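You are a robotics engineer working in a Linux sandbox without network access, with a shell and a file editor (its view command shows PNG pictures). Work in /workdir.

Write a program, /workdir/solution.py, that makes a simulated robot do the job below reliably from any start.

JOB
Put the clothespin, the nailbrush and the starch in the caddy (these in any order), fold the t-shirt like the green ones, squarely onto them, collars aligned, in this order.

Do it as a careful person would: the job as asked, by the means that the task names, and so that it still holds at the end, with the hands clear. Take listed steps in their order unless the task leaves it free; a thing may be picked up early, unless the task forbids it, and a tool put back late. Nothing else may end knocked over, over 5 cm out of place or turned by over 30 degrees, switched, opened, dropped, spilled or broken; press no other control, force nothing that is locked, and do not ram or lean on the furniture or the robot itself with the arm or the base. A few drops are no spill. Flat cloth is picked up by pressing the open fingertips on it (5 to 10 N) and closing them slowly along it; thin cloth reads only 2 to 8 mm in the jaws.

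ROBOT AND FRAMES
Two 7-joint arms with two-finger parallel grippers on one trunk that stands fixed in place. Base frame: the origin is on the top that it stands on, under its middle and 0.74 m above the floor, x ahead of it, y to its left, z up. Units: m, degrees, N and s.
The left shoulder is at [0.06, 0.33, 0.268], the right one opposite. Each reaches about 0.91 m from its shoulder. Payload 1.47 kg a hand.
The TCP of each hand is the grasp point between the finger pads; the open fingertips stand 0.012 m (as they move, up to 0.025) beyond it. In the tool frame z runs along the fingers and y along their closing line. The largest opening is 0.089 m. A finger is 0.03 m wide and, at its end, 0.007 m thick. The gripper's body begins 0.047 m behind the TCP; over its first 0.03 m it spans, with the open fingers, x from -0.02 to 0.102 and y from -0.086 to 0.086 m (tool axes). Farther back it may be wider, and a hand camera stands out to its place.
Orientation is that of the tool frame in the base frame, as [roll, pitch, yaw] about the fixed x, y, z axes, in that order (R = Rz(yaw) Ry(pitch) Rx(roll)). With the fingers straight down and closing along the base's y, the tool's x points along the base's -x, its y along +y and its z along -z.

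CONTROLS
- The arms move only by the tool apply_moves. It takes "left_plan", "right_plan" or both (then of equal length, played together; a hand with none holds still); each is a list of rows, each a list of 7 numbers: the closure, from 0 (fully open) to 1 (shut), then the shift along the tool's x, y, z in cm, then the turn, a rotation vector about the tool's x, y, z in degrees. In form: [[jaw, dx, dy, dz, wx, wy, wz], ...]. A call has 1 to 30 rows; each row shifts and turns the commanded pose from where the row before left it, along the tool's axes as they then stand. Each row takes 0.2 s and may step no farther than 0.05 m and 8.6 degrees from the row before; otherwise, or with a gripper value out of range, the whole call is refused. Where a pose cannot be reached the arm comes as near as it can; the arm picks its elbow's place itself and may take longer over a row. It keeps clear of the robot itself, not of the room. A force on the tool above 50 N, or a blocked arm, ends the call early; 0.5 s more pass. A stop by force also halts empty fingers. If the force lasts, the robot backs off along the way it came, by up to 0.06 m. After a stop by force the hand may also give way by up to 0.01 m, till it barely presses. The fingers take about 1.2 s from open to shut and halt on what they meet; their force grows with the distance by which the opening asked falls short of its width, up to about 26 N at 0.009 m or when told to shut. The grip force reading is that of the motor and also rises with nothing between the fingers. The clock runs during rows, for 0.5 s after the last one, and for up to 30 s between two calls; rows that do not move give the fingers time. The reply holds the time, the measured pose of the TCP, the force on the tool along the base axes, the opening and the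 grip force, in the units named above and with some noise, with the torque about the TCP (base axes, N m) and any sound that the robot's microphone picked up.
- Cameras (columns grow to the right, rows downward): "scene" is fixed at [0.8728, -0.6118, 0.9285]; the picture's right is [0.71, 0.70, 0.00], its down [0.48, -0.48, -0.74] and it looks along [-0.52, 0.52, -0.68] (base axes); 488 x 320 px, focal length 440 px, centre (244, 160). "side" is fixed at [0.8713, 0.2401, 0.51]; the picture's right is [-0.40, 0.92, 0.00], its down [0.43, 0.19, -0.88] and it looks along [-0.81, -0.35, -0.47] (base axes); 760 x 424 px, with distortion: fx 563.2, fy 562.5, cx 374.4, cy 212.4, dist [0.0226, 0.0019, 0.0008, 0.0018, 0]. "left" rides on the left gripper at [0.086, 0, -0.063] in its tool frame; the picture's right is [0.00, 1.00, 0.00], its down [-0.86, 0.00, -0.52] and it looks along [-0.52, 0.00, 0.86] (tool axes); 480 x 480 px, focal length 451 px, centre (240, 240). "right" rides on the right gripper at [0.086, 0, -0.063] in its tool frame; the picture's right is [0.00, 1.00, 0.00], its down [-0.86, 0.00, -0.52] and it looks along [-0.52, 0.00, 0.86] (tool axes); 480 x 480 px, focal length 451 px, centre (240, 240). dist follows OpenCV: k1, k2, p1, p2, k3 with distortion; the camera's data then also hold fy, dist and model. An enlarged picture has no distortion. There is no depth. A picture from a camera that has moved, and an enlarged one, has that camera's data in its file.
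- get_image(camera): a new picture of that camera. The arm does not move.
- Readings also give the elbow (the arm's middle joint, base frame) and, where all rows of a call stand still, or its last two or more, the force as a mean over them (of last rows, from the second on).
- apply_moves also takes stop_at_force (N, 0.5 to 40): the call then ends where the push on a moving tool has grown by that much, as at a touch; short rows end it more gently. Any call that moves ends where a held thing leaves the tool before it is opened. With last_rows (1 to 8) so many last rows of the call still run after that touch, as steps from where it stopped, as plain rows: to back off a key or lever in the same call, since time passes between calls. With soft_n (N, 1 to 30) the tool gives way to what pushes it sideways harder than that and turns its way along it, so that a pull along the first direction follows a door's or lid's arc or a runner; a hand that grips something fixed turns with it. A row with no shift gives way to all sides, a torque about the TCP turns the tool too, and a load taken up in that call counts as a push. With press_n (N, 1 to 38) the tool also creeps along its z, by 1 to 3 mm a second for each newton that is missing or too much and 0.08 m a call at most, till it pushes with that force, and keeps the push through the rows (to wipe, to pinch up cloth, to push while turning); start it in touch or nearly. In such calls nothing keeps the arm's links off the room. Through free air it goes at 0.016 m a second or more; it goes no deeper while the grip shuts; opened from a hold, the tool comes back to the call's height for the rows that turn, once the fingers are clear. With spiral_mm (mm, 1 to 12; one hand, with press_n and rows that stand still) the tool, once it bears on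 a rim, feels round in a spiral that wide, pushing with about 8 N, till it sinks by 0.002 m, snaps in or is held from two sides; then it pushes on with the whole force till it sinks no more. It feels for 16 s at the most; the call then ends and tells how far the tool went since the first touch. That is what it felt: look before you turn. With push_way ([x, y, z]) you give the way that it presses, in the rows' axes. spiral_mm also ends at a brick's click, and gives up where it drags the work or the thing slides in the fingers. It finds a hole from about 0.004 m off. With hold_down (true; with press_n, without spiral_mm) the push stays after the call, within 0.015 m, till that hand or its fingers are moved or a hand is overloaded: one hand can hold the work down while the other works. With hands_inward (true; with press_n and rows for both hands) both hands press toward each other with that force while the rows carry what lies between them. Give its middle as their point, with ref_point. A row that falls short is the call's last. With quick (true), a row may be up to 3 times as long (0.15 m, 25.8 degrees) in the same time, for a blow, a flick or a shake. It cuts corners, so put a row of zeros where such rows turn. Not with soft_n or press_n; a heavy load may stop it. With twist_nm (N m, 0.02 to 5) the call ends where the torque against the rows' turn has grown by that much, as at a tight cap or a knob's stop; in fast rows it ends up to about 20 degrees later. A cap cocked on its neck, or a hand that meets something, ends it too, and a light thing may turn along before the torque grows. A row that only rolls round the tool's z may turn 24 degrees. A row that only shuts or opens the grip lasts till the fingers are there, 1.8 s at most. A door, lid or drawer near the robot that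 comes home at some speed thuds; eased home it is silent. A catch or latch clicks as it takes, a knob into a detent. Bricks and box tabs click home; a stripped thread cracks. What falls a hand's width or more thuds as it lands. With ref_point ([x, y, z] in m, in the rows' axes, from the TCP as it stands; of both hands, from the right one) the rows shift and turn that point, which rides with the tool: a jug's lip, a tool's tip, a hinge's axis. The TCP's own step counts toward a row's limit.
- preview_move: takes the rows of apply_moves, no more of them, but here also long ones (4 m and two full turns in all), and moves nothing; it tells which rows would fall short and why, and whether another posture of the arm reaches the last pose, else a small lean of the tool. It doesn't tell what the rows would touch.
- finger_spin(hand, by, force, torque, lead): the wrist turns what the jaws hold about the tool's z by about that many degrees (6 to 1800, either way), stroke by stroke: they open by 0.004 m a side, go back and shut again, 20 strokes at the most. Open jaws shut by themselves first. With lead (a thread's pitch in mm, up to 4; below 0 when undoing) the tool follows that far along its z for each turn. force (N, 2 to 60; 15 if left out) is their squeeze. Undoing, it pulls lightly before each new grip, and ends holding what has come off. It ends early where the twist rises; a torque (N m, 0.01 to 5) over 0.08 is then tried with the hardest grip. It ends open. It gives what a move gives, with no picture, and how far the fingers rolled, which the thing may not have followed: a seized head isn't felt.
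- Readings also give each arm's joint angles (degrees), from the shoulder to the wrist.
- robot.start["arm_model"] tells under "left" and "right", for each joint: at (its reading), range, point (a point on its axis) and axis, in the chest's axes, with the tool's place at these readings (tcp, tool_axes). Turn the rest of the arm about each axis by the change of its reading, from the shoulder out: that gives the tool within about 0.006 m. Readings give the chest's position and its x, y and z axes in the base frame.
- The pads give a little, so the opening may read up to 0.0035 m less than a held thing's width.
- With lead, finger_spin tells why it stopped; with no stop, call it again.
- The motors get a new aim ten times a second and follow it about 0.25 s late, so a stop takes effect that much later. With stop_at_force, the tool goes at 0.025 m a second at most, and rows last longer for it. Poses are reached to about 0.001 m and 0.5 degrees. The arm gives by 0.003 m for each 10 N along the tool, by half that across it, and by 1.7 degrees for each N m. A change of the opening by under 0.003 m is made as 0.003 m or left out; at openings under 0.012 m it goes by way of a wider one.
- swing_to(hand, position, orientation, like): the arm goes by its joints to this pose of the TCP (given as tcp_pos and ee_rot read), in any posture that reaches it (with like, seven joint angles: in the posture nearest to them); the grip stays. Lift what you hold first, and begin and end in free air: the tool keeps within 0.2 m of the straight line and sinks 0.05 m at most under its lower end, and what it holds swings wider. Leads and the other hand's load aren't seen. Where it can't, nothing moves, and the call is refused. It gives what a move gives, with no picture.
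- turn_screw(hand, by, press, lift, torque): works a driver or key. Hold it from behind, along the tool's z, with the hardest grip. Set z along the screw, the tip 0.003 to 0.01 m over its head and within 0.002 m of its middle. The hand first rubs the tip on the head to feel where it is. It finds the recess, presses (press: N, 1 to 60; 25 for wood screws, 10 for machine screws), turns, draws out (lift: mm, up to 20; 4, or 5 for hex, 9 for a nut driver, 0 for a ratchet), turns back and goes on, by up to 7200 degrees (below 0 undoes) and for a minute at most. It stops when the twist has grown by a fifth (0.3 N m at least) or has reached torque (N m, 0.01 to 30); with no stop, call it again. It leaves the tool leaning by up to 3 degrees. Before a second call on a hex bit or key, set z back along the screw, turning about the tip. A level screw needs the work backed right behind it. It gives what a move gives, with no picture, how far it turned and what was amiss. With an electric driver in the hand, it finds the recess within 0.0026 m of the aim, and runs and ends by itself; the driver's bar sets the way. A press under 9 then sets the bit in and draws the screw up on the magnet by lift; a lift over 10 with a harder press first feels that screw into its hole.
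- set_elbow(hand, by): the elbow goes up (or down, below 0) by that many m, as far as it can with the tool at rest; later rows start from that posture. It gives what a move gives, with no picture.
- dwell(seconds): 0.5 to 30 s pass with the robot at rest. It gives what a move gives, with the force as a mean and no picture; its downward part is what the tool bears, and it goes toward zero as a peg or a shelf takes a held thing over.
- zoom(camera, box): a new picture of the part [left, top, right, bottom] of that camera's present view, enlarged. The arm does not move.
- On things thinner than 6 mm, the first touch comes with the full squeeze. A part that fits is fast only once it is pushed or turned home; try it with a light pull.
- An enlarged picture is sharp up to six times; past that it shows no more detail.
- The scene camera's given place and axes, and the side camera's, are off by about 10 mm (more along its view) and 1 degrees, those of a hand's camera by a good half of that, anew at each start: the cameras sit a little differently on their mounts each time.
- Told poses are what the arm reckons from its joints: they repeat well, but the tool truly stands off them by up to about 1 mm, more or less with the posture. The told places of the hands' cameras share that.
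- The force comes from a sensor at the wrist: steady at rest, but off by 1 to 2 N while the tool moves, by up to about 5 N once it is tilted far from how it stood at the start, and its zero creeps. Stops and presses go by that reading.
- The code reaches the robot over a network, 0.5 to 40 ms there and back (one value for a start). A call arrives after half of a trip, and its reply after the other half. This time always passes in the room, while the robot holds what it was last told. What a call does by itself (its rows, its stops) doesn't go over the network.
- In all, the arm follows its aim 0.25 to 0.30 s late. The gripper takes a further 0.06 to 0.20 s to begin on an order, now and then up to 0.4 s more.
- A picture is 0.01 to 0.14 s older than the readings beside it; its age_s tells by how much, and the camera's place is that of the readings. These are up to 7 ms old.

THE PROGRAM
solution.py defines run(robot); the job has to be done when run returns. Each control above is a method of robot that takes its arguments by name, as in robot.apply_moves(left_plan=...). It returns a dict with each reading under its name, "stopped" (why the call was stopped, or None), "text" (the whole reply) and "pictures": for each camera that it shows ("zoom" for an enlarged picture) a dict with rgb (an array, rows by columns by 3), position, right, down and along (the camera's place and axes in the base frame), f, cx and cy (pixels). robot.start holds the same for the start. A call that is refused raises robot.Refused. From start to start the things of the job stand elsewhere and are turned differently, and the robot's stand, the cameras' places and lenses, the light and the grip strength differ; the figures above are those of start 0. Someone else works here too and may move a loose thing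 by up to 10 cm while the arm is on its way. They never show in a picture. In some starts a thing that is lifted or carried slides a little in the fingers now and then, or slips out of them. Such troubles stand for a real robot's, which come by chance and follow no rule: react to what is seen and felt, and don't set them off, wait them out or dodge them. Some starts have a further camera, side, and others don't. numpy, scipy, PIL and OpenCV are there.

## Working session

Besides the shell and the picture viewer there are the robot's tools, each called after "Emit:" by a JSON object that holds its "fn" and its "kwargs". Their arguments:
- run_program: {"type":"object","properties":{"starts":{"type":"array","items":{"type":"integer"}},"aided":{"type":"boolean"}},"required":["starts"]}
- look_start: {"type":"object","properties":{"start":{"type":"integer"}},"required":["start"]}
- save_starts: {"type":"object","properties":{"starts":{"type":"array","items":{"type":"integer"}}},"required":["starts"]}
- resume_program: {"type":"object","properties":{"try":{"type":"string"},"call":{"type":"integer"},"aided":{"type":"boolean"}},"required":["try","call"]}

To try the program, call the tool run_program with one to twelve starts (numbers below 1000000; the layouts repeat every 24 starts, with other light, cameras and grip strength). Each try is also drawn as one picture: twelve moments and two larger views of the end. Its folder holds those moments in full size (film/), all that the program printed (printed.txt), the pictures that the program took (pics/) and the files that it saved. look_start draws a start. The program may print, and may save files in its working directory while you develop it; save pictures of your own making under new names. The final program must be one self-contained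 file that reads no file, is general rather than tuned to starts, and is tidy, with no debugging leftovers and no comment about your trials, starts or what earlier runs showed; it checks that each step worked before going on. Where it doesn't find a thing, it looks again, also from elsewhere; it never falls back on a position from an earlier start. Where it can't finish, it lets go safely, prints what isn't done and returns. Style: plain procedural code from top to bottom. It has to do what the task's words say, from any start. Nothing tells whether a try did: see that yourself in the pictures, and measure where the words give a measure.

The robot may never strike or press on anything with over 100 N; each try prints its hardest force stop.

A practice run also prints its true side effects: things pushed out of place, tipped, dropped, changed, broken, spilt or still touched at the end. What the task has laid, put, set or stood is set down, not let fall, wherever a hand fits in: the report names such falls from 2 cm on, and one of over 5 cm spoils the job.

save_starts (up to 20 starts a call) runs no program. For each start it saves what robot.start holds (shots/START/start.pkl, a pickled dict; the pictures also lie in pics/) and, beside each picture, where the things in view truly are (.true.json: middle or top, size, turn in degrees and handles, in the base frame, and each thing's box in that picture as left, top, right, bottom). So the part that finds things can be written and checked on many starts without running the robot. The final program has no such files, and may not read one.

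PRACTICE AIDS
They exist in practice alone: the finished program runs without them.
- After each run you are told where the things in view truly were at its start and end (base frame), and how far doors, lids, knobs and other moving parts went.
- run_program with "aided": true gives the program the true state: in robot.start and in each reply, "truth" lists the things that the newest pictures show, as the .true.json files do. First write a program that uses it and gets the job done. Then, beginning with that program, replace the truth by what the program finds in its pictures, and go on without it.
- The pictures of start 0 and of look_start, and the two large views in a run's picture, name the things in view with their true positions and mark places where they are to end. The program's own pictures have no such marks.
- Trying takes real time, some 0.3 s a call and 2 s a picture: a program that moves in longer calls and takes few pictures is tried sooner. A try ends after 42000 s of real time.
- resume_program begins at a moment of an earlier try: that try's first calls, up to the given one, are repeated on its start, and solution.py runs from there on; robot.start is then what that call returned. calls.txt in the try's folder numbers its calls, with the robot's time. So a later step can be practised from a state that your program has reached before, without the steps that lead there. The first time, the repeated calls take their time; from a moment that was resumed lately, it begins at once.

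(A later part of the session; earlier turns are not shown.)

```bash
cd /workdir; cat src/a_head.py src/b_move.py
```

```text
import itertools

import cv2
import numpy as np
from scipy.optimize import least_squares
from scipy.spatial.transform import Rotation

LEFT, RIGHT = HANDS = ("left", "right")
SHOULDER = {LEFT: np.array([0.06, 0.33]), RIGHT: np.array([0.06, -0.33])}
SHOULDER_Z = 0.268
MAST = np.array([-0.02, 0.0])
CAMERA_IN_TOOL = np.array([0.086, 0.0, -0.063])
FINGERS_DOWN = Rotation.from_euler("xyz", [180, 0, 180], degrees=True)
MAX_OPENING = 0.089
TIP = 0.025  # the fingertips stand this far beyond the TCP at small openings

# Length, width and height of the rigid things.
SIZE = {
    "starch": (0.066, 0.036, 0.026),
    "nailbrush": (0.078, 0.030, 0.024),
    "clothespin": (0.085, 0.022, 0.016),
    "caddy": (0.150, 0.135, 0.042),
    "pile": (0.225, 0.189, 0.036),
}

# The robot, its last readings, the openings asked and the camera mount errors.
state = {}


# ---------------------------------------------------------------- geometry

def unit(v):
    return np.asarray(v, float) / max(np.linalg.norm(v), 1e-9)


def direction(degrees):
    return np.array([np.cos(np.radians(degrees)), np.sin(np.radians(degrees))])


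def angle_of(v):
    return np.degrees(np.arctan2(v[1], v[0]))


def left_of(v):
    return np.array([-v[1], v[0]])


def distance(a, b):
    return float(np.linalg.norm(np.asarray(a)[:2] - np.asarray(b)[:2]))


def box_along(points, axis):
    """Middle, length and width of the box round the points that lies along axis."""
    axes = np.array([axis, left_of(axis)])
    low, high = (points @ axes.T).min(0), (points @ axes.T).max(0)
    return (low + high) / 2 @ axes, *(high - low)


def tightest_axis(points):
    """The long direction of the smallest rectangle round the points."""
    _, (a, b), turn = cv2.minAreaRect(np.float32(points * 1000))
    return direction(turn if a > b else turn + 90)


def area_of(polygon):
    return cv2.contourArea(np.float32(polygon))


def depth_in(polygon, point):
    """Distance of the point from the polygon's edge, below zero outside."""
    return cv2.pointPolygonTest(np.float32(polygon * 1000), tuple(map(float, point[:2] * 1000)), True) / 1000


# ---------------------------------------------------------------- arm poses
# A pose is [x, y, z, yaw, lean x, lean y, opening]. The yaw is not wrapped, since the wrist cannot
# turn through its stop; the jaws close across it and the camera sits on its back side. The lean is
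# the way, in degrees, in which the fingers point off the vertical.

class NotDone(Exception):
    """A step could not be done."""


def attitude(pose):
    lean = Rotation.from_rotvec([pose[5], -pose[4], 0], degrees=True)
    return lean * Rotation.from_euler("z", pose[3], degrees=True) * FINGERS_DOWN


def bearing(hand, point):
    """Direction from the shoulder to the point; the wrist's stop lies at this yaw."""
    angle = angle_of(np.asarray(point)[:2] - SHOULDER[hand])
    return (angle + 160) % 360 - 160


def pose_now(hand):
    readings = state["readings"]
    place = np.array(readings[hand + "_tcp_pos"], float)
    turn = Rotation.from_euler("xyz", readings[hand + "_ee_rot"], degrees=True)
    fingers = turn.apply([0, 0, 1])
    lean = unit(fingers[:2]) * np.degrees(np.arccos(np.clip(-fingers[2], -1, 1)))
    yaw = (attitude([0, 0, 0, 0, *lean]) * FINGERS_DOWN.inv()).inv() * turn * FINGERS_DOWN.inv()
    yaw = yaw.as_rotvec(degrees=True)[2]
    wrist = readings[hand + "_joint angles"][6] * (1 if hand == LEFT else -1)
    yaw += 360 * np.round((bearing(hand, place) + 180 + wrist - yaw) / 360)
    return np.array([*place, yaw, *lean, state["opening"][hand]])


def in_reach(hand, pose):
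    """True where the arm is neither stretched out nor has its elbow far behind the shoulder."""
    fingers = attitude(pose).apply([0, 0, 1])
    flange = pose[:3] - 0.247 * fingers - np.append(SHOULDER[hand], SHOULDER_Z)
    wrist = flange - 0.076 * unit(flange - (flange @ fingers) * fingers)
    span = np.linalg.norm(wrist)
    if not 0.125 < span < 0.615 or np.hypot(*flange[:2]) < 0.2:
        return False
    rise = np.arcsin(wrist[2] / span) + np.arccos((span ** 2 - 0.0346) / (0.595 * span))
    return 0.298 * np.cos(rise) > (-0.15 if hand == LEFT else -0.11)


def pose_at(hand, point, z, yaw, opening, lean=(0, 0)):
    """The pose with the fingertips at the point and height, leaning no more than the arm needs."""
    outward = unit(np.asarray(point) - SHOULDER[hand])
    for extra in sorted(range(-60, 85, 3), key=abs):
        pose = np.array([*point, z, yaw, *(np.asarray(lean) + extra * outward), opening])
        pose[:3] -= attitude(pose).apply([0, 0, TIP])
        if in_reach(hand, pose):
            return pose
    raise NotDone(f"the {hand} hand does not reach {np.round(point, 2)}")


def wound(hand, point, yaw):
    """The same yaw, within the wrist's range."""
    return bearing(hand, point) + (yaw - bearing(hand, point)) % 360


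def half_turns(hand, stations):
    """The half turns to add to the yaws of (point, yaw) stations to keep the wrist off its stop."""
    wrist = [yaw - bearing(hand, point) for point, yaw in stations]
    return 180 * round(1 - (max(wrist) + min(wrist)) / 360)


def eye_pose(hand, point, z, yaw):
    """The pose in which the hand's camera stands over the point and looks straight down."""
    pose = np.array([*point, z, wound(hand, point, yaw), *(-31 * direction(yaw)), MAX_OPENING])
    pose[:3] -= attitude(pose).apply(CAMERA_IN_TOOL)
    return pose


def changed(pose, rise=0.0, opening=None, shift=(0, 0)):
    return np.array([*(pose[:2] + shift), pose[2] + rise, *pose[3:6], pose[6] if opening is None else opening])


# ---------------------------------------------------------------- moving

def row_between(a, b):
    back = attitude(a).inv()
    closure = np.clip(1 - b[6] / MAX_OPENING, 0, 1)
    return [float(v) for v in (closure, *back.apply(b[:3] - a[:3]) * 100, *(back * attitude(b)).as_rotvec(degrees=True))]


def move(*legs, step=0.045, **options):
    """Go through legs, each a dict of a pose for one hand or both. True if nothing ended the move early."""
    hands = [hand for hand in HANDS if any(hand in leg for leg in legs)]
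    paths = {hand: [pose_now(hand)] for hand in hands}
    if step > 0.05:
        options["quick"] = True
    for leg in legs:
        ends = {hand: leg.get(hand, paths[hand][-1]) for hand in hands}
        gaps = {hand: ends[hand] - paths[hand][-1] for hand in hands}
        rows = max(max(np.linalg.norm(gap[:3]) / step,
                       (abs(gap[3]) + np.linalg.norm(gap[4:6])) / (20 if step > 0.05 else 8.2)) for gap in gaps.values())
        rows = max(1, int(np.ceil(rows)))
        for hand in hands:
            paths[hand] += [ends[hand] - np.append(gaps[hand][:6], 0) * k / rows for k in range(rows)[::-1]]
    for first in range(0, len(paths[hands[0]]) - 1, 30):
        parts = {hand: path[first:first + 31] for hand, path in paths.items()}
        plans = {hand + "_plan": list(map(row_between, part, part[1:])) for hand, part in parts.items()}
        reply = state["readings"] = state["robot"].apply_moves(**plans, **options)
        state["opening"].update({hand: part[-1][6] for hand, part in parts.items()})
        report(reply, hands, len(parts[hands[0]]) - 1)  # DEV
        if reply["stopped"] or "short by" in reply["text"]:
            return False
    return True


def opening_of(hand):
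    return state["readings"][hand + "_opening"]


def tips_now(hand):
    pose = pose_now(hand)
    return pose[:3] + attitude(pose).apply([0, 0, TIP])


def parked(hand):
    side = 1 if hand == LEFT else -1
    return pose_at(hand, (0.4, 0.45 * side), 0.22, wound(hand, (0.4, 0.45 * side), 180 - 60 * side), MAX_OPENING)
```

```bash
cd /workdir; cat src/c_see.py src/dev.py
```

```text
# ---------------------------------------------------------------- pictures

def table_colour(hand, colours):
    """The table's colour as this camera renders it: the commonest nearly grey one in all its pictures."""
    some = colours[::12, ::12].reshape(-1, 3)
    some = some[(np.abs(some[:, :2] - (-0.1, 0.1)).max(1) < 0.3) & (some[:, 2] > 4.2)]
    seen = state["greys"][hand] = np.vstack([state["greys"][hand], some])
    counts, reds, blues = np.histogram2d(*seen[:, :2].T, bins=24, range=((-0.4, 0.2), (-0.2, 0.4)))
    red, blue = np.unravel_index(cv2.GaussianBlur(counts, (0, 0), 1).argmax(), counts.shape)
    return np.median(seen[np.hypot(*(seen[:, :2] - (reds[red] + 0.012, blues[blue] + 0.012)).T) < 0.06], axis=0)


def colour_masks(hand, rgb):
    """Masks of the known colours, judged against the table's."""
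    logs = np.log(cv2.GaussianBlur(np.float32(rgb), (0, 0), 0.8) + 2)
    colours = np.dstack([logs[..., 0] - logs[..., 1], logs[..., 2] - logs[..., 1], logs[..., 1]])
    red, blue, light = np.moveaxis(colours - table_colour(hand, colours), 2, 0)
    masks = {
        "table": (np.hypot(red, blue) < 0.11) & (light > -0.5),
        "yellow": (blue < -0.66) & (red > 0.05) & (red < 0.6 - 0.6 * (blue + 1)) & (red < -0.6 * blue),
        "sun": (blue < -0.58) & (red > 0.7) & (red < -1.9 * blue),
        "teal": (red < -0.2) & (blue > -0.3) & (blue < -0.05),
        "pile": (red < -0.12) & (blue < -0.38),
        "caddy": (red > 0.72) & (blue > -0.5 * red) & (blue < -0.1),
        "starch": (blue + 0.6 * red > 0.075) & (red < 0.2) & (blue > 0.14),
        "clothespin": (red > 0.25) & (blue > -0.03 - 0.06 * red) & (light > -1.1),
        "nailbrush": (red > 0.2) & (blue < -0.22) & (blue < -0.6 * red) & (blue > -2 * red),
    }
    return {name: np.uint8(mask & (light > -1.9)) for name, mask in masks.items()}


def look(hand):
    view = dict(state["robot"].get_image(camera=hand)["pictures"][hand], hand=hand)
    view["masks"] = colour_masks(hand, view["rgb"])
    return view


def camera(view, mount=None):
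    """Place and axes of the view's camera, corrected for how it sits on its mount."""
    mount = state["mount"][view["hand"]] if mount is None else mount
    axes = np.array([view["right"], view["down"], view["along"]], float).T
    return np.array(view["position"]) + axes @ mount[:3], axes @ Rotation.from_rotvec(mount[3:]).as_matrix()


def pixel_rays(view, pixels):
    centre = np.array([view["cx"], view["cy"]]) - 0.5
    return np.column_stack([(pixels - centre) / view["f"], np.ones(len(pixels))])


def on_plane(view, pixels, z):
    place, axes = camera(view)
    rays = pixel_rays(view, pixels) @ axes.T
    return place[:2] + rays[:, :2] * (place[2] - z) / np.maximum(-rays[:, 2:], 0.05)


def share_of_table_round(view, contour):
    inner, outer = (cv2.drawContours(np.zeros_like(view["masks"]["table"]), [contour], 0, 1, t) for t in (9, 21))
    cv2.drawContours(inner, [contour], 0, 1, -1)
    return view["masks"]["table"][outer > inner].sum() / max(1, (outer > inner).sum())


def outlines(view, mask, z, bridge=0.0, on_table=0.0):
    """Outlines of a mask's patches on the plane at height z, the largest first."""
    mask = cv2.medianBlur(mask, 3)
    size = 2 * int(bridge / 2 * view["f"] / (view["position"][2] - z)) + 1
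    disc = cv2.getStructuringElement(cv2.MORPH_ELLIPSE, (size, size))
    contours, _ = cv2.findContours(cv2.morphologyEx(mask, cv2.MORPH_CLOSE, disc),
                                   cv2.RETR_EXTERNAL, cv2.CHAIN_APPROX_NONE)
    contours = [c for c in contours if len(c) > 30 and share_of_table_round(view, c) >= on_table]
    return sorted((on_plane(view, c[:, 0], z) for c in contours), key=area_of, reverse=True)


def find_thing(view, name, slack=0.02):
    """Middle and long axis of the patch that has this thing's colour and size, or None."""
    length, width, height = SIZE[name]
    z = height if name in ("caddy", "pile") else height / 2
    best = None
    for outline in outlines(view, view["masks"][name], z, 0.004 if name == "clothespin" else 0.016, on_table=0.3):
        axis = tightest_axis(outline)
        if name == "clothespin":
            hull = cv2.convexHull(np.float32(outline * 1000))
            m = cv2.moments(hull)
            axis = direction(np.degrees(np.arctan2(2 * m["mu11"], m["mu20"] - m["mu02"])) / 2)
        middle, a, b = box_along(outline, axis)
        misfit = max(abs(a - length), abs(b - width))
        if misfit < slack and area_of(outline) > 0.4 * length * width and distance(middle, MAST) > 0.1:
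            best, slack = dict(middle=middle, axis=axis, outline=outline, misfit=misfit), misfit
    return best


def shirt_outline(view, z=0.004):
    masks = view["masks"]
    found = outlines(view, masks["yellow"] | masks["sun"] | masks["teal"], z, bridge=0.006)
    return found[0] if found and area_of(found[0]) > 0.004 else None


# ---------------------------------------------------------------- camera mounts

def plan_picture(view, corner, cell=0.0015, size=(800, 520)):
    """The view's fine detail as seen from above on a common grid, and the map from that grid to its pixels."""
    place, axes = camera(view)
    lens = np.array([[view["f"], 0, view["cx"] - 0.5], [0, view["f"], view["cy"] - 0.5], [0, 0, 1]])
    grid = lens @ axes.T @ np.array([[0, cell, 0], [cell, 0, 0], np.append(corner, 0.02) - place]).T
    free = np.ones(view["rgb"].shape[:2], np.uint8)
    free[310:, :100] = free[310:, 380:] = 0
    free, grey = (cv2.warpPerspective(image, grid, size, flags=cv2.WARP_INVERSE_MAP | cv2.INTER_LINEAR)
                  for image in (free, np.log(np.float32(view["rgb"]).sum(2) + 30)))
    detail = cv2.GaussianBlur(grey, (0, 0), 0.8) - cv2.GaussianBlur(grey, (0, 0), 5)
    return detail, cv2.erode(free, np.ones((31, 31)), borderValue=0), grid


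def matched_pixels(plan_a, plan_b, patch=10, search=18):
    """Pixels of the same spots in two views."""
    (a, free_a, grid_a), (b, free_b, grid_b) = plan_a, plan_b
    mask = np.pad((free_a & free_b)[30:-30, 30:-30], 30)
    corners = cv2.goodFeaturesToTrack(a, 60, 0.02, 7, mask=mask, blockSize=7)
    pairs, wide = [], patch + search
    for col, row in [] if corners is None else corners[:, 0].astype(int):
        fit = cv2.matchTemplate(b[row - wide:row + wide + 1, col - wide:col + wide + 1],
                                a[row - patch:row + patch + 1, col - patch:col + patch + 1], cv2.TM_CCOEFF_NORMED)
        y, x = np.unravel_index(fit.argmax(), fit.shape)
        if fit[y, x] > 0.8 and 0 < min(x, y) and max(x, y) < 2 * search:
            fine = [(c - a_) / (4 * b_ - 2 * a_ - 2 * c + 1e-9) for a_, b_, c in (fit[y, x - 1:x + 2], fit[y - 1:y + 2, x])]
            pairs.append([grid_a @ [col, row, 1], grid_b @ [col + x - search + fine[0], row + y - search + fine[1], 1]])
    pairs = np.array(pairs).reshape(-1, 2, 3)
    return pairs[:, 0, :2] / pairs[:, 0, 2:], pairs[:, 1, :2] / pairs[:, 1, 2:]


def calibrate(views):
    """Find the mount errors of both hand cameras with which the rays to matched spots meet."""
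    plans = [plan_picture(view, (-0.12, -0.6)) for view in views]
    matches = []
    for i, j in itertools.combinations(range(len(views)), 2):
        a, b = matched_pixels(plans[i], plans[j])
        matches.append((i, j, pixel_rays(views[i], a), pixel_rays(views[j], b)))
    usual = np.array([0.004, 0.004, 0.007, 0.009, 0.009, 0.009])

    def misses(errors):
        mounts = dict(zip(HANDS, errors.reshape(2, 6) * usual))
        cameras = [camera(view, mounts[view["hand"]]) for view in views]
        gaps = []
        for i, j, a, b in matches:
            across = np.cross(a @ cameras[i][1].T, b @ cameras[j][1].T)
            gaps.append(across @ (cameras[i][0] - cameras[j][0]) / np.linalg.norm(across, axis=1) / 0.001)
        gaps = np.concatenate(gaps)
        return np.append(gaps / (1 + gaps ** 2) ** softness, errors)

    errors = np.zeros(12)
    for softness in (0.25, 0.4):
        errors = least_squares(misses, errors).x
    state["mount"] = dict(zip(HANDS, errors.reshape(2, 6) * usual))
    log("mount", {h: (m * [1000, 1000, 1000, 57, 57, 57]).round(1).tolist() for h, m in state["mount"].items()}, sum(len(m[2]) for m in matches))  # DEV


import os, pickle, time, traceback
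def log(*a):
    with open('log.txt','a') as f: print(*a,file=f)
def startno(): return int(os.getcwd().split('start')[-1].split('_')[0])
def truth(name='yellow t-shirt'):
    return state.setdefault('truth',{}).get(name)
def keep_truth(r):
    for t in r.get('truth') or []: state.setdefault('truth',{})[t['name']]=t
def report(r,hs,n):
    t=time.time(); dt=t-state.get('clock',t); state['clock']=t
    log(f"  [{state.get('tag','')}] rows {n} t {r['time_s']} real {dt:.0f}",*[f"{h[0]} {tips_now(h).round(3).tolist()} {pose_now(h)[3:6].round().astype(int).tolist()} F{r[h+'_ft_force']} o{r[h+'_opening']} g{r[h+'_gripper_force']} e{r[h+'_elbow'][0]:.2f}" for h in hs],r['stopped'] or '',*[l[:260] for l in r['text'].split('\n') if 'short' in l or 'sound' in l.lower()])
def save(r,name):
    state['n']=state.get('n',0)+1
    pickle.dump(dict(r,state={k:v for k,v in state['readings'].items() if k not in('pictures','truth','arm_model')},mount=state['mount']),open(f"{state['n']:02d}_{state.get('tag','')}_{name}.pkl",'wb'))
def look(hand):
    r=state['robot'].get_image(camera=hand); keep_truth(r); save(r,hand)
    view=dict(r['pictures'][hand],hand=hand); view['masks']=colour_masks(hand,view['rgb']); return view
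def watch(c,half,name=''):
    for cam in ('scene','side'):
        p=state['robot'].start['pictures'].get(cam)
        if p is None: continue
        d=np.array(c)-p['position']; z=d@p['along']; u=d@p['right']/z*p['f']+p['cx']; v=d@p['down']/z*p['f']+p['cy']; k=half/z*p['f']
        H,W=p['rgb'].shape[:2]; box=[int(max(0,u-k)),int(max(0,v-k)),int(min(W,u+k)),int(min(H,v+k))]
        if box[2]-box[0]>20 and box[3]-box[1]>20:
            try: r=state['robot'].zoom(camera=cam,box=box); keep_truth(r); save(r,name+cam)
            except state['robot'].Refused as e: log('refused',e)
def tag(t): state['tag']=t
```

```bash
cd /workdir; cat src/d_items.py
```

```text
# ---------------------------------------------------------------- the three things and the caddy

# Each thing's place in the caddy (along and across it), the side of it that the jaws span,
# and how far from its middle it is taken.
SLOTS = {
    "nailbrush": ((-0.027, -0.026), 0.030, 0.015),
    "clothespin": ((-0.024, 0.028), 0.022, 0.015),
    "starch": ((0.045, 0.0), 0.066, 0.0),
}
LOOKOUTS = [(0.38, -0.15), (0.38, -0.45), (0.42, 0.05)]


def look_from(point):
    move({RIGHT: eye_pose(RIGHT, point, 0.58, 270)}, step=0.12)
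    return look(RIGHT)


def search(name, near):
    """Look for a thing from above, first from the lookout nearest to a point."""
    for point in sorted(LOOKOUTS, key=lambda lookout: distance(lookout, near)):
        found = find_thing(look_from(point), name, slack=0.016)
        if found:
            return found
    return None


def slot_in(caddy, name):
    """The thing's place in the caddy and the hand's yaw there, with the camera away from the shoulder."""
    outward = caddy["axis"] * np.sign(caddy["axis"] @ (caddy["middle"] - SHOULDER[RIGHT]))
    along, across = SLOTS[name][0]
    point = caddy["middle"] + along * outward + across * left_of(outward)
    return point, wound(RIGHT, point, angle_of(-outward))


def grip_pose(name, middle, yaw, z, opening, tilt):
    point = middle - SLOTS[name][2] * direction(yaw)
    return pose_at(RIGHT, point, z + 0.015 * np.sin(np.radians(tilt)), yaw, opening, tilt * direction(yaw))


def holds(name):
    return opening_of(RIGHT) > SLOTS[name][1] - 0.012


def pick(name, thing, tilt):
    """Take the thing, looking at it again on the way down. True if it is in the hand."""
    span = SLOTS[name][1]
    wide = span + 0.02
    for z in (0.16, 0.06, 0.06, 0.06):
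        yaw = angle_of(thing["axis"]) + (90 if name == "starch" else 0)
        yaw += half_turns(RIGHT, [(thing["middle"], yaw)])
        aim = thing["middle"]
        move({RIGHT: pose_at(RIGHT, aim, z, yaw, wide)}, step=0.12)
        thing = find_thing(look(RIGHT), name, slack=0.028)
        if thing is None:
            return False
        if z < 0.1 and distance(thing["middle"], aim) < 0.006:
            break
    yaw += (angle_of(thing["axis"]) + (90 if name == "starch" else 0) - yaw + 90) % 180 - 90
    log("pick", name, thing["middle"].round(4), round(angle_of(thing["axis"]), 1), truth(name))  # DEV
    low = grip_pose(name, thing["middle"], yaw, 0.003 if span < 0.05 else 0.0, wide, tilt)
    move({RIGHT: changed(low, 0.035)})
    if move({RIGHT: low}, stop_at_force=8):
        move({RIGHT: changed(low, opening=span - 0.005 if name == "starch" else 0)})
    move({RIGHT: changed(pose_now(RIGHT), 0.1)})
    return state["opening"][RIGHT] < wide and holds(name)


def set_in(name, caddy, tilt):
    """Lower the held thing into the caddy until it stands, and let go. True if it was set down there."""
    point, yaw = slot_in(caddy, name)
    shut = state["opening"][RIGHT]
    floor = 0.004 + (0.003 if SLOTS[name][1] < 0.05 else 0.0)
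    for shift in ((0, 0), (0.01, 0), (-0.01, 0), (0, 0.01), (0, -0.01), None):
        aim = caddy["middle"] if shift is None else point + shift[0] * direction(yaw) + shift[1] * direction(yaw + 90)
        low = grip_pose(name, aim, yaw, floor - 0.001, shut, tilt)
        if tips_now(RIGHT)[2] > 0.08:
            move({RIGHT: changed(low, 0.1)})
        move({RIGHT: changed(low, 0.052)})
        if not holds(name):
            return False
        look(RIGHT)  # DEV
        move({RIGHT: low}, stop_at_force=5)
        if pose_now(RIGHT)[2] < low[2] + 0.013 or shift is None:
            break
        move({RIGHT: changed(pose_now(RIGHT), 0.02)})
    here = changed(pose_now(RIGHT), opening=opening_of(RIGHT) + 0.008)
    move({RIGHT: here}, {RIGHT: here}, {RIGHT: changed(here, 0.1)})
    return True


def fill_caddy():
    caddy = state["caddy"]
    for name in SLOTS:
        for _ in range(4):
            caddy = state["caddy"] = search("caddy", caddy["middle"] + (0.1, 0)) or caddy
            thing = search(name, caddy["middle"] + (0.1, 0))
            tilt = 15 if distance(caddy["middle"], SHOULDER[RIGHT]) < 0.24 else 0
            if thing and pick(name, thing, tilt) and set_in(name, caddy, tilt):
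                break
    search("caddy", caddy["middle"])


def survey():
    """Look over the table with both hand cameras, calibrate them, and find the caddy and the pile."""
    move({LEFT: eye_pose(LEFT, (0.38, 0.55), 0.58, 90), RIGHT: eye_pose(RIGHT, (0.38, -0.15), 0.58, 270)}, step=0.12)
    views = [look(LEFT), look(RIGHT)]
    move({LEFT: eye_pose(LEFT, (0.36, 0.15), 0.6, 90), RIGHT: eye_pose(RIGHT, (0.38, -0.45), 0.58, 270)}, step=0.12)
    views += [look(LEFT), look(RIGHT)]
    heap = max((o for o in (shirt_outline(view, 0.02) for view in views) if o is not None), key=area_of).mean(0)
    spots = {LEFT: np.array([max(heap[0], 0.33), max(heap[1], 0.1)]), RIGHT: np.array([0.38, min(heap[1] - 0.3, -0.2)])}
    for yaws in ((90, 90), (180, 180), (270, 270)):
        move({hand: pose_at(hand, spots[hand] - 0.08 * direction(yaw), 0.26, wound(hand, spots[hand], yaw), MAX_OPENING)
              for hand, yaw in zip(HANDS, yaws)}, step=0.12)
        views += [look(LEFT), look(RIGHT)]
    calibrate(views)
    for name in ("caddy", "pile"):
        found = [f for f in (find_thing(view, name) for view in views[:4]) if f]
        state[name] = min(found, key=lambda f: f["misfit"])
        log(name, state[name]["middle"].round(4), round(angle_of(state[name]["axis"]), 1), state[name]["misfit"])  # DEV
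    return views
```

```bash
cd /workdir; cat src/x007.py; cat off.py mock1.py /tmp/m7.py /tmp/st.py
```

```text
JAWS = 0.034
V = {}
def pinch(poses, force=6):
    """poses: hand -> pose with the fingertips just over the cloth"""
    if V['press']:
        move(poses)
        plan = [[1 - p[6] / MAX_OPENING, 0, 0, 0, 0, 0, 0] for p in poses.values()][:1] * 2 + [[1, 0, 0, 0, 0, 0, 0]]
        r = state["readings"] = state["robot"].apply_moves(**{h + "_plan": plan for h in poses}, press_n=force)
        state["opening"].update({h: 0 for h in poses}); report(r, list(poses), 3)
    else:
        low = {h: changed(p, -0.0055) for h, p in poses.items()}
        move(poses, low, low, {h: changed(p, opening=0) for h, p in low.items()})
def must(ok):
    if not ok and 'short by' in state['readings']['text']: raise NotDone('short')
def line_angle(pts): return (angle_of(pts[LEFT] - pts[RIGHT]) + 90) % 360 - 90
def pair(mid, angle, span): return {LEFT: mid + span / 2 * direction(angle), RIGHT: mid - span / 2 * direction(angle)}
def both(pts, z, turns, opening=0, apart=0, lean=(0, 0), angle=None):
    a = line_angle(pts); z = z if isinstance(z, dict) else {LEFT: z, RIGHT: z}
    return {h: pose_at(h, pts[h], z[h], (a if angle is None else angle) + turns[h], opening, np.asarray(lean) + s * apart * direction(a)) for h, s in ((LEFT, -1), (RIGHT, 1))}
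def held(): return {h: tips_now(h)[:2] for h in HANDS}
def swing_over(a, za, b, zb, turns, apart=0):
    a0, a1 = line_angle(a), line_angle(b); n = max(1, int(np.ceil(abs(a1 - a0) / 30)))
    m0, m1 = (sum(p.values()) / 2 for p in (a, b)); d0, d1 = (distance(*p.values()) for p in (a, b))
    return [both(pair(m0 + (m1 - m0) * f, a0 + (a1 - a0) * f, d0 + (d1 - d0) * f), za + (zb - za) * f, turns, apart=apart) for f in np.arange(1, n + 1) / n]
def tension():
    r = state['readings']; p = held()
    return (np.array(r['right_ft_force'][:2]) - r['left_ft_force'][:2]) @ unit(p[LEFT] - p[RIGHT]) / 2
def shake(g):
    now = {h: pose_now(h) for h in HANDS}
    move(*[{h: changed(p, shift=g * s) for h, p in now.items()} for s in (0.1, 0, 0.1, 0, 0, 0, 0)], step=0.14)
def release(hands, rise=0.1):
    now = {h: changed(pose_now(h), opening=0.028) for h in hands}
    move(now, {h: changed(p, rise) for h, p in now.items()})
def look_over(at=(0.35, 0.13), z=0.62):
    move({RIGHT: parked(RIGHT), LEFT: eye_pose(LEFT, at, z, 90)}, step=0.13)
    view = look(LEFT); t = truth(); log('truth', t and (t['own_corners'], t['neck'], t['lies_open'], t['top_z']))
    return view
def approach(pts, turns, z=0.007, apart=0, opening=JAWS, angle=None):
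    a = line_angle(pts); wide = pair(sum(pts.values()) / 2, a, max(distance(*pts.values()), 0.24))
    must(move(both(wide, 0.14, turns, opening, apart, angle=angle), step=0.13))
    pinch(both(pts, z, turns, opening, apart, angle=angle))
def sharpest(outline):
    c = cv2.approxPolyDP(np.float32(outline * 1000), 4, True)[:, 0] / 1000
    best = None
    img = np.zeros((700, 700), 'u1'); o = outline.min(0) - 0.05; cv2.fillPoly(img, [np.int32((outline - o) * 1000)], 1)
    for p in cv2.convexHull(np.float32(c))[:, 0]:
        disc = cv2.circle(np.zeros_like(img), tuple(np.int32((p - o) * 1000).tolist()), 25, 1, -1) & img
        if best is None or disc.sum() < best[0]: best = (disc.sum(), p, np.argwhere(disc).mean(0)[::-1] / 1000 + o)
    return best[1], unit(best[2] - best[1])
def first_lay(first, outline):
    second = LEFT if first == RIGHT else RIGHT; side = 1 if first == RIGHT else -1
    tip, inward = sharpest(outline); p = tip + 0.016 * inward; yaw = angle_of(inward); yaw += half_turns(first, [(p, yaw)])
    log('first pinch', tip, inward)
    tag('tail'); low = pose_at(first, p, 0.012, yaw, JAWS)
    must(move({first: changed(low, 0.12), second: parked(second)}, step=0.13))
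    keep, V['press'] = V['press'], True; pinch({first: low}); V['press'] = keep
    mid = V['mid']; a, b = mid + (0.06, 0.1 * side), mid + (-0.02, -0.17 * side); y = 270 if first == RIGHT else 90
    must(move({first: changed(low, 0.15, 0)}, {first: pose_at(first, a, 0.56, y, 0)}, step=0.1))
    watch([*a, 0.3], 0.35, 'hang')
    eye = eye_pose(second, a + (0, 0.05 * side), 0.42, 90 if second == LEFT else 270)
    must(move({first: pose_at(first, a + (b - a) * 0.3, 0.44, y, 0)}, {first: pose_at(first, b, 0.24, y, 0, (0, 15 * side)), second: eye}))
    o = shirt_outline(look(second)); way = unit(a - b); tip = o[np.argmax(o @ way)]
    near = o[np.linalg.norm(o - tip, axis=1) < 0.03]; inward = unit(near.mean(0) - tip); p = tip + 0.016 * inward
    log('tail tip', tip, inward, truth()['own_corners'])
    pts = {first: b, second: p}; turns = {LEFT: 0, RIGHT: 180}
    low = pose_at(second, p, 0.009, line_angle(pts) + turns[second], JAWS)
    away = pose_at(first, b - way * max(0, 0.17 - distance(p, b)), 0.24 - max(0, 0.17 - distance(p, b)), y, 0, (0, 25 * side))
    must(move({second: changed(low, 0.08), first: away}, step=0.1))
    keep, V['press'] = V['press'], True; pinch({second: low}); V['press'] = keep
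    tag('lay1'); g = direction(167); end = V['end1']; start = end - 0.36 * g; span = 0.28
    must(move({second: changed(low, 0.12, 0, -way * -0.04)}, both(pair(start, 77, span), 0.38, turns, apart=10), step=0.08))
    while span < 0.53 and tension() < 1.0:
        span += 0.035; move(both(pair(start, 77, span), 0.38, turns, apart=10))
    log('span', span, tension())
    if V['shake']: shake(g)
    watch([*start, 0.22], 0.33, 'held'); span -= 0.015
    must(move(*[both(pair(end - back * g, 77, min(span, s)), z, turns, apart=10) for back, z, s in ((0.30, 0.29, 1), (0.16, 0.17, 1), (0.05, 0.07, 0.42), (0, 0.015, 0.4))]))
    release(HANDS)
def side_lay(cuff, hem, centre):
    O, a = V['O'], direction(73); n = -left_of(a)
    def at(lat, drop): return O + lat * n + drop * a
    pts = {RIGHT: cuff + 0.017 * unit(centre - cuff), LEFT: hem + 0.017 * unit(centre - hem)}
    flat = {RIGHT: at(-0.238, 0.122), LEFT: at(-0.144, 0.41)}; g = left_of(unit(flat[LEFT] - flat[RIGHT]))
    start = {h: p - 0.52 * g for h, p in flat.items()}
    turns = {h: half_turns(h, [(q[h], line_angle(q)) for q in (pts, start, flat) if q is not flat or h == RIGHT]) for h in HANDS}
    approach(pts, turns)
    d = min(distance(*pts.values()), 0.3); up = pair(sum(pts.values()) / 2, line_angle(pts), d)
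    must(move(both(up, 0.15, turns), *swing_over(up, 0.15, pair(sum(start.values()) / 2, line_angle(start), 0.28), 0.52, turns), step=0.08))
    log('tension', tension())
    if V['shake']: shake(g)
    else: move(*[both(start, 0.52, turns)] * 3)
    watch([*(sum(start.values()) / 2), 0.27], 0.35, 'held')
    legs = [both({h: p - back * g for h, p in flat.items()}, z, turns) for back, z in ((0.51, 0.49), (0.38, 0.40), (0.19, 0.28), (0.15, 0.22))]
    F = 0.092; ang = line_angle(flat)
    for th in (75, 110, 145, 178):
        c, s = np.cos(np.radians(th)), np.sin(np.radians(th))
        legs.append(both({RIGHT: at(-F - 0.14 * c, 0.122), LEFT: at(-F - 0.046 * c, 0.41)}, {RIGHT: 0.012 + 0.125 * s, LEFT: 0.012 + 0.04 * s}, turns, angle=73))
    must(move(*legs))
    release(HANDS)
def fold_far(cuff, hem):
    a = direction(angle_of(hem - cuff) - 17.3); n = -left_of(a); O = (hem - 0.156 * n - 0.425 * a + cuff - 0.253 * n - 0.113 * a) / 2
    def at(lat, drop): return O + lat * n + drop * a
    pts = {RIGHT: cuff - 0.015 * n + 0.009 * a, LEFT: hem - 0.012 * n - 0.015 * a}; ang = angle_of(a); turns = {LEFT: 0, RIGHT: 180}
    approach(pts, turns, angle=ang); F = 0.09; legs = []
    for th in (30, 60, 90, 120, 150, 178):
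        c, s = np.cos(np.radians(th)), np.sin(np.radians(th))
        legs.append(both({RIGHT: pts[RIGHT] - n * 0.144 * (1 - c), LEFT: pts[LEFT] - n * 0.051 * (1 - c)}, {RIGHT: 0.016 + 0.115 * s, LEFT: 0.013 + 0.04 * s}, turns, angle=ang))
    must(move(*legs)); release(HANDS)
    return a
def strip_of(view, guess, z=0.008):
    o = shirt_outline(view, z); a = tightest_axis(o)
    a = max((a, -a, left_of(a), -left_of(a)), key=lambda v: v @ guess); m, length, width = box_along(o, a)
    log('box', m.round(3), round(angle_of(a), 1), round(length, 3), round(width, 3), 'fill', round(area_of(o) / length / width, 3))
    return o, m, a, length, width
def edge_point(o, p, way):
    while depth_in(o, p) > 0: p = p + 0.001 * way
    return p
def cross_fold(view, guess):
    o, m, a, length, width = strip_of(view, guess); n = -left_of(a); half = min(width, 0.2) / 2 - 0.022
    pts = {h: edge_point(o, m + s * half * n, -a) + 0.014 * a for h, s in ((LEFT, -1), (RIGHT, 1))}
    ang = angle_of(-n); turns = {LEFT: -115, RIGHT: 0}
    log('cross', pts, ang)
    approach(pts, turns, z=0.011, apart=12, opening=0.04, angle=ang)
    travel = 2 * (0.226 - ((sum(pts.values()) / 2 - m) @ a + length / 2)) - 0.012; R = travel / 2
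    legs = [both({h: p + a * R * (1 - np.cos(th)) for h, p in pts.items()}, 0.012 + 0.016 * th / np.pi + 0.82 * R * np.sin(th), turns, apart=15, angle=ang) for th in np.radians((25, 50, 75, 100, 125, 150, 168, 180))]
    must(move(*legs[:4])); watch([*m, 0.1], 0.25, 'mid'); must(move(*legs[4:]))
    release(HANDS); now = {h: pose_now(h) for h in HANDS}
    move({RIGHT: changed(now[RIGHT], 0.03, shift=(0.04, -0.12))}, step=0.1)
    return a
def transfer(view, guess):
    o, m, a, length, width = strip_of(view, guess, 0.015)
    pile = state['pile']; collar = pile['axis'] * -np.sign(pile['axis'][0]); turn = (angle_of(collar) - angle_of(a) + 180) % 360 - 180
    out, L = {'a': (a, length), 'b': (-a, length), 'c': (-left_of(a), width)}[V['edge']]
    e = edge_point(o, m, out); to = direction(angle_of(out) + turn); e2 = pile['middle'] + to * ((e - m) @ out)
    t = V['tilt']; wide = 0.05; p = e - out * (0.016 if t == 0 else 0.014); p2 = e2 - to * 0.008; s2 = p2 - to * (L + 0.01)
    yaw = angle_of(out) + 90; yaw += half_turns(LEFT, [(p, yaw), (s2, yaw + turn), (p2, yaw + turn)])
    low = pose_at(LEFT, p, 0.02, yaw, wide, -t * out)
    must(move({LEFT: changed(low, 0.08), RIGHT: eye_pose(RIGHT, (0.45, -0.1), 0.4, 270)}, step=0.13))
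    V['press'] = True; pinch({LEFT: low}, 8); look(LEFT)
    must(move({LEFT: pose_at(LEFT, p - out * 0.04, 0.09, yaw, 0)}, {LEFT: pose_at(LEFT, p - out * L * 0.8, L + 0.07, yaw, 0)}))
    watch([*m, 0.17], 0.2, 'hang'); look(LEFT)
    top = 0.042
    must(move({LEFT: pose_at(LEFT, s2, top + L + 0.025, yaw + turn, 0)}, *[{LEFT: pose_at(LEFT, s2, top + L + 0.025, yaw + turn, 0)}] * 3))
    watch([*pile['middle'], 0.15], 0.22, 'over')
    must(move(*[{LEFT: pose_at(LEFT, p2 - to * back, top + z, yaw + turn, 0, -to * lean * (V['edge'] != 'a'))} for back, z, lean in
                ((L - 0.015, L - 0.005, 5), (L * 0.6, L * 0.72, 15), (L * 0.25, L * 0.42, 25), (0.012, 0.04, 30), (0, 0.016, 30))], step=0.03))
    release([LEFT])
    move({LEFT: eye_pose(LEFT, (max(pile['middle'][0], 0.3), pile['middle'][1]), 0.45, 90)}, step=0.13)
    tag('end'); strip_of(look(LEFT), collar, 0.05); log(truth(), pile['middle'], angle_of(collar)); watch([*pile['middle'], 0.04], 0.17)
def scan(robot):
    for hand in HANDS:
      for az in ((0, 45) if hand == RIGHT else (0, 20)):
        for rel in (90, 180):
            for t in (0, 12, 24):
                out = ''
                for r in (0.2, 0.18, 0.165, 0.15, 0.135, 0.12):
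                    s = np.array([*(SHOULDER[hand] + r * direction(az)), 0.005, az + rel, *(-t * direction(az)), 0.04]); s[:3] -= attitude(s).apply([0, 0, TIP])
                    a = pose_now(hand); b = changed(s, 0.1, shift=0.08 * direction(az)); mid = (a + b) / 2
                    txt = robot.preview_move(**{hand + '_plan': [row_between(a, mid), row_between(mid, b), row_between(b, s)]})['text']
                    out += f' {r}:' + ('ok' if 'short' not in txt else txt[txt.find('row'):][:70].replace('\n', ' '))
                log('scan', hand, az, rel, t, out)
def run(robot):
    state.update(robot=robot, readings=robot.start, opening={h: MAX_OPENING for h in HANDS}, mount={h: np.zeros(6) for h in HANDS}); keep_truth(robot.start)
    k = startno() // 24 % 12; lay = startno() % 24
    dx = {12: 0.03, 16: 0.0, 20: 0.05}.get(lay, 0)
    V.update(shake=k // 2 % 2, press=k % 3 != 0, edge='abc'[k // 2 % 3], tilt=25 * (k // 6), O=np.array([0.205 + dx, -0.05]), mid=np.array([0.33 + dx, 0.13]), end1=np.array([0.21 + dx, 0.11]))
    log(k, V)
    try:
        tag('survey'); survey()
        move({LEFT: parked(LEFT)}, step=0.13)
        if k == 0: scan(robot)
        tag('items')
        try: fill_caddy()
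        except Exception: log(traceback.format_exc())
        tag('heap'); first_lay(RIGHT if k % 2 == 0 else LEFT, shirt_outline(look_over(), 0.008))
        tag('s1'); view = look_over()
        for i in range(3):
            t = truth(); C = np.array(t['own_corners'])[:, :2]; centre = np.array(t['centre'][:2])
            options = [(3, 0), (2, 1)] if (i or k % 2 == 0) else [(2, 1), (3, 0)]
            ok = [o for o in options if -35 < line_angle({RIGHT: C[o[0]], LEFT: C[o[1]]}) < 200 and distance(C[o[0]], C[o[1]]) > 0.16 and distance(C[o[0]], SHOULDER[RIGHT]) < 0.75]
            if not ok: raise NotDone('no side')
            tag(f'c{i}'); log('side', ok[0]); side_lay(C[ok[0][0]], C[ok[0][1]], centre)
            view = look_over()
            if ok[0] == (3, 0): break
        C = np.array(truth()['own_corners'])[:, :2]
        tag('foldb'); a = fold_far(C[2], C[1]); view = look_over()
        tag('cross'); a = cross_fold(view, a); view = look_over((0.35, 0.24), 0.5)
        tag('move'); transfer(view, a)
    except Exception:
        log(traceback.format_exc())
# offline access to the program's functions
import pickle,glob,sys,numpy as np,cv2
def prog(*parts):
    ns={}; exec(''.join(open('/workdir/src/'+p).read() for p in parts),ns); ns['log']=lambda *a:None; return ns
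def viewof(ns,f):
    r=pickle.load(open(f,'rb')); k,p=list(r['pictures'].items())[0]; h=k if k in('left','right') else 'left' if f.endswith('left.pkl') else 'right'
    ns['state']['mount']=r.get('mount') or {x:np.zeros(6) for x in('left','right')}
    d=f.rsplit('/',1)[0]
    if ns.get('dir')!=d: ns['dir']=d; ns['state']['greys']={x:np.zeros((0,3)) for x in('left','right')}
    v=dict(p,hand=h); v['masks']=ns['colour_masks'](h,v['rgb']); v['truth']={t['name']:t for t in r.get('truth') or []}; return v
# kinematic mock with a drawn scene and a capsule model
import pickle,sys,os,numpy as np,cv2,importlib.util,traceback
from scipy.spatial.transform import Rotation as Rot
SH={'left':np.array([0.06,0.33,0.268]),'right':np.array([0.06,-0.33,0.268])}
def caps(h,p,R):
    z=R.apply([0,0,1]); fl=p-0.247*z; f=fl-SH[h]; u=f-(f@z)*z; w=fl-0.076*u/np.linalg.norm(u); d=w-SH[h]; D=np.linalg.norm(d)
    e=np.arcsin(d[2]/D)+np.arccos(np.clip((D*D-0.0346)/(0.595*D),-1,1)); r=d[:2]/np.linalg.norm(d[:2]); el=SH[h]+0.298*np.r_[r*np.cos(e),np.sin(e)]
    cam=p+R.apply([0.08,0,-0.075]); y=R.apply([0,0.03,0])
    return D,el,[('base',SH[h]*[1,1,0],SH[h],0.06),('upper',SH[h],el,0.055),('fore',el,w,0.047),('wrist',w,fl,0.047),('hand',fl-0.03*z,p-0.15*z,0.045),('grip',p-0.08*z+y,p-0.08*z-y,0.035),('cam',cam,cam-0.02*z,0.025),('finger',p-0.04*z,p+0.015*z,0.015)]
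def seg(a,b,c,d):
    t=np.linspace(0,1,12)[:,None]; return np.linalg.norm((a+(b-a)*t)[:,None]-(c+(d-c)*t)[None],axis=2).min()
def gap(A,B):
    return min((seg(a[1],a[2],b[1],b[2])-a[3]-b[3],a[0],b[0]) for a in A for b in B)
MASTC=[('mast',np.array([-0.03,0,0]),np.array([-0.03,0,0.09]),0.065),('pole',np.array([-0.04,0,0.09]),np.array([-0.06,0,0.8]),0.02)]
COL=dict(yellow=(205,170,45),pile=(55,125,65),caddy=(190,60,45),starch=(55,85,170),nailbrush=(170,130,85),clothespin=(225,135,160),sun=(240,90,45))
def rectp(c,yaw,a,b):
    u=np.array([np.cos(np.radians(yaw)),np.sin(np.radians(yaw))]); v=np.array([-u[1],u[0]])
    return np.array([c[:2]+i*a/2*u+j*b/2*v for i,j in((1,1),(1,-1),(-1,-1),(-1,1))])
class Robot:
    class Refused(Exception): pass
    def __init__(s,n):
        s.start=pickle.load(open(f'/workdir/shots/{n%24 if n%24<20 else 0}/start.pkl','rb')); s.L=pickle.load(open('/workdir/layouts.pkl','rb'))[n%24]
        s.r={k:v for k,v in s.start.items() if k not in('pictures','arm_model')}; s.t=0; s.T=[]; s.note=''; s.hook=lambda r:None
        g=lambda k,d:s.L.get(k,d); c=g('caddy',dict(centre=[.285,-.185],yaw=90)); p=g('folded green t-shirt',dict(centre=[.39,.6],yaw=75))
        s.scene={'caddy':(rectp(np.array(c['centre']),c['yaw'],.135,.15),.042),'pile':(rectp(np.array(p['centre']),p['yaw'],.189,.225),.036)}
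        for k in('starch','nailbrush','clothespin'): t=s.L[k]; s.scene[k]=(rectp(np.array(t['centre']),t['yaw'],*t['size'][:2]),t['size'][2]/2)
        s.scene['yellow']=(np.array(s.L['yellow t-shirt']['centre'][:2])+np.array([[.05,-.105],[.09,0],[.06,.08],[-.02,.1],[-.09,.08],[-.04,-.07]]),.01)
        s.edge=0.5; s.warned=set()
    def warn(s,*a):
        k=(s.m.state.get('tag'),)+a[:-1]
        if k not in s.warned: s.warned.add(k); print('  WARN',*k,a[-1])
    def apply_moves(s,**kw):
        hs=[h for h in SH if h+'_plan' in kw]; n=len(kw[hs[0]+'_plan']); assert 1<=n<=30 and all(len(kw[h+'_plan'])==n for h in hs); f=3 if kw.get('quick') else 1
        P={h:(np.array(s.r[h+'_tcp_pos']),Rot.from_euler('xyz',s.r[h+'_ee_rot'],degrees=True)) for h in SH}; worst=(1,)
        for i in range(n):
            for h in hs:
                r=kw[h+'_plan'][i]; p,R=P[h]; q=s.r[h+'_joint angles']=list(s.r[h+'_joint angles'])
                assert 0<=r[0]<=1 and np.linalg.norm(r[1:4])<=5*f and np.linalg.norm(r[4:])<=8.6*f,r
                def azyaw(p,R):
                    z=R.apply([0,0,1]); l=Rot.align_vectors([z],[[0,0,-1]])[0]; x=(l.inv()*R).apply([-1,0,0]); w=p-0.247*z*0
                    return np.degrees(np.arctan2(x[1],x[0])-np.arctan2(w[1]-SH[h][1],w[0]-0.06))
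                a=azyaw(p,R); p=p+R.apply(r[1:4])/100; R=R*Rot.from_rotvec(r[4:],degrees=True); P[h]=p,R
                q[6]+=((azyaw(p,R)-a+180)%360-180)*(1 if h=='left' else -1)
                if abs(q[6])>168: s.warn('J7',h,(round(q[6]),p.round(2)))
                s.r[h+'_opening']=max(0.089*(1-r[0]),0.02 if s.m.state.get('tag')=='items' else 0.004)
            C={h:caps(h,*P[h]) for h in SH}
            for h in hs:
                if C[h][0]>0.632 or C[h][0]<0.115: s.warn('D',h,(round(C[h][0],3),P[h][0].round(2)))
                if C[h][1][0]<(-0.12 if h=='left' else -0.08): s.warn('elbow',h,(C[h][1].round(2),P[h][0].round(2)))
                g=min(gap(C[h][2][3:],MASTC),gap(C[h][2][4:],C[h][2][:1]))
                if g[0]<0.015: s.warn('near',h,g[1],g[2],(round(g[0],3),P[h][0].round(2)))
            worst=min(worst,gap(C['left'][2],C['right'][2])+(P['left'][0].round(2).tolist(),P['right'][0].round(2).tolist()))
        if worst[0]<0.03: s.warn('arms',worst[1],worst[2],(round(worst[0],3),worst[3:]))
        for h in hs: s.r[h+'_tcp_pos']=P[h][0].tolist(); s.r[h+'_ee_rot']=P[h][1].as_euler('xyz',degrees=True).tolist()
        d=P['left'][0]-P['right'][0]; F=max(0,np.linalg.norm(d)-0.34)*60*d/np.linalg.norm(d); s.r['left_ft_force']=(-F).round(1).tolist(); s.r['right_ft_force']=F.round(1).tolist()
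        s.t+=0.5+0.2*n; s.r['time_s']=round(s.t,1); s.r['stopped']=None; s.r['text']=''
        return dict(s.r,pictures={})
    def get_image(s,camera):
        s.hook(s); h=camera; R=Rot.from_euler('xyz',s.r[h+'_ee_rot'],degrees=True); c=s.r[h+'_tcp_pos']+R.apply([0.086,0,-0.063]); k=np.radians(31)
        A=R.apply([[0,1,0],[-np.cos(k),0,-np.sin(k)],[-np.sin(k),0,np.cos(k)]]); im=np.zeros((480,480,3),'u1'); im[:]=(160,85,75)
        v,u=np.mgrid[:480,:480]; d=np.dstack([(u-239.5)/451,(v-239.5)/451,0*u+1])@A; xy=c[:2]+d[...,:2]*c[2]/np.maximum(-d[...,2:],1e-3)
        im[(xy[...,0]<s.edge)&(xy[...,0]>s.edge-.7)&(xy[...,1]>-.6)&(xy[...,1]<.8)]=(122,144,160)
        for k,(poly,z) in s.scene.items():
            d=(np.c_[poly,np.full(len(poly),z)]-c)@A.T
            if d[:,2].min()>0.01: cv2.fillPoly(im,[np.int32((d[:,:2]/d[:,2:]*451+239.5)*16)],COL[k.rstrip('0123456789')],cv2.LINE_AA,4)
        return dict(pictures={h:dict(rgb=im,position=c,right=A[0],down=A[1],along=A[2],f=451.,cx=240.,cy=240.)},truth=s.T)
    def zoom(s,camera,box): return dict(pictures={},truth=s.T)
    def preview_move(s,**kw): return dict(text='fine')
    def dwell(s,seconds): s.t+=seconds; return dict(s.r,pictures={},truth=s.T)
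def load(k,path='/workdir/solution.py'):
    d=f'/tmp/m_start{k}'; os.system(f'rm -rf {d}'); os.makedirs(d); os.chdir(d)
    sp=importlib.util.spec_from_file_location('sol',path); m=importlib.util.module_from_spec(sp); sp.loader.exec_module(m)
    r=Robot(k); r.m=m; return m,r
import sys; sys.path.insert(0,'/workdir')
from mock1 import *
T=np.array([(.053,0),(.253,.113),(.2,.197),(.161,.185),(.156,.425),(-.156,.425),(-.161,.185),(-.2,.197),(-.253,.113),(-.053,0)])
def hook(s):
    m=s.m; tag=m.state['tag']; O=m.V['O']; a=m.direction(73); n=-m.left_of(a); k=m.startno()//24%12
    def put(P,corners):
        s.scene['yellow']=(P,0.005); s.T=[dict(name='yellow t-shirt',centre=[*P.mean(0),0],own_corners=np.c_[corners,np.zeros(4)].round(3).tolist(),neck=[0,0,0],lies_open=0,top_z=0)]
    F=lambda q:O+np.array(q)@np.array([n,a])
    if tag in('survey',): put(s.scene['yellow'][0],np.zeros((4,2)))
    if tag=='tail':
        sd=1 if k%2==0 else -1; b=m.V['mid']+(-0.02,-0.17*sd); put(b+np.array([(-.04,0),(.04,0),(.09,.14*sd),(.05,.19*sd),(0,.14*sd)]),np.zeros((4,2)))
    if tag=='s1':
        e=m.V['end1']; g=m.direction(167); l=m.direction(77); P=np.array([e-.3*g-.156*l,e-.3*g+.156*l,e+.18*l,e-.18*l]); put(P,P if k%2==0 else P[[1,0,3,2]])
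    if tag[0]=='c' and tag!='cross':
        C=F([(-.03,.425),(.156,.425),(.253,.113),(.06,.113)]); put(F(np.maximum(T,[-.092,-1])),C if (k%2==0 or tag=='c1') else C[[1,0,3,2]])
    if tag=='foldb': put(F([(.053,0),(.094,.024),(.094,.425),(-.094,.425),(-.094,.024),(-.053,0)]),np.zeros((4,2)))
    if tag=='cross': put(F([(.094,.22),(.094,.44),(-.094,.44),(-.094,.22)]),np.zeros((4,2)))
    if tag=='end': put(s.scene['pile'][0],np.zeros((4,2)))
for k in map(int,sys.argv[1:]):
    m,r=load(k); r.hook=hook; m.calibrate=lambda v:0; print(k); m.run(r); print('  t',round(r.t)); os.system("grep -A12 Traceback log.txt")
import sys; sys.path.insert(0,'/workdir')
from off import *
from scipy.ndimage import gaussian_filter1d, uniform_filter1d
ns=prog('a_head.py','b_move.py','c_see.py'); globals().update(ns)
fs=sorted(glob.glob('runs/007*/*_s1_left.pkl')+glob.glob('runs/007*/*_c?_left.pkl')+glob.glob('runs/006*/*_flat_left.pkl'))
rows=[]
for f in fs:
    v=viewof(ns,f); o=shirt_outline(v)
    if cv2.contourArea(np.float32(o),True)<0: o=o[::-1]
    o=gaussian_filter1d(o,1.5,axis=0,mode='wrap'); s=np.r_[0,np.cumsum(np.linalg.norm(np.diff(o,axis=0),axis=1))]; t=np.arange(0,s[-1],0.001); o=np.c_[np.interp(t,s,o[:,0]),np.interp(t,s,o[:,1])]
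    T=np.roll(o,-12,0)-np.roll(o,12,0); T/=np.linalg.norm(T,axis=1)[:,None]; N=np.c_[-T[:,1],T[:,0]]
    P=o[None]+np.arange(0,0.03,0.001)[:,None,None]*N[None]
    place,axes=camera(v); d=(np.dstack([P,np.full(P.shape[:2],0.004)])-place)@axes; px=d[...,:2]/d[...,2:]*v['f']+239.5
    g=cv2.remap(np.log(np.float32(v['rgb'][...,0])+5),px[...,0].astype('f4'),px[...,1].astype('f4'),cv2.INTER_CUBIC)
    ga=uniform_filter1d(g,60,axis=1,mode='wrap')
    sc=np.max([np.minimum(ga[k-5:k-3].mean(0),ga[k+4:k+6].mean(0))-ga[k-1:k+2].mean(0) for k in (10,11,12,13)],0)
    im=np.zeros((78,1900,3),'u1'); n=min(1900,g.shape[1]); im[:30,:n]=np.clip(128+(g-np.median(g))*400,0,255)[:,:n,None]
    cv2.line(im,(0,70-12),(1900,70-12),(80,80,80),1)
    cv2.polylines(im,[np.int32(np.c_[np.arange(n),70-np.clip(sc[:n],-0.02,0.1)*400])],False,(0,255,0),1)
    tr=v['truth'].get('yellow t-shirt')
    for i,c in enumerate(tr['own_corners']):
        dd=np.linalg.norm(o-c[:2],axis=1)
        if dd.min()<0.02: cv2.putText(im,'HHCC'[i],(int(dd.argmin())-5,45),0,0.5,(0,0,255),2)
    cv2.putText(im,f.split('start')[1][:10],(1790,70),0,0.4,(255,255,255),1); rows.append(im)
cv2.imwrite('view/a.png',np.vstack(rows))
```

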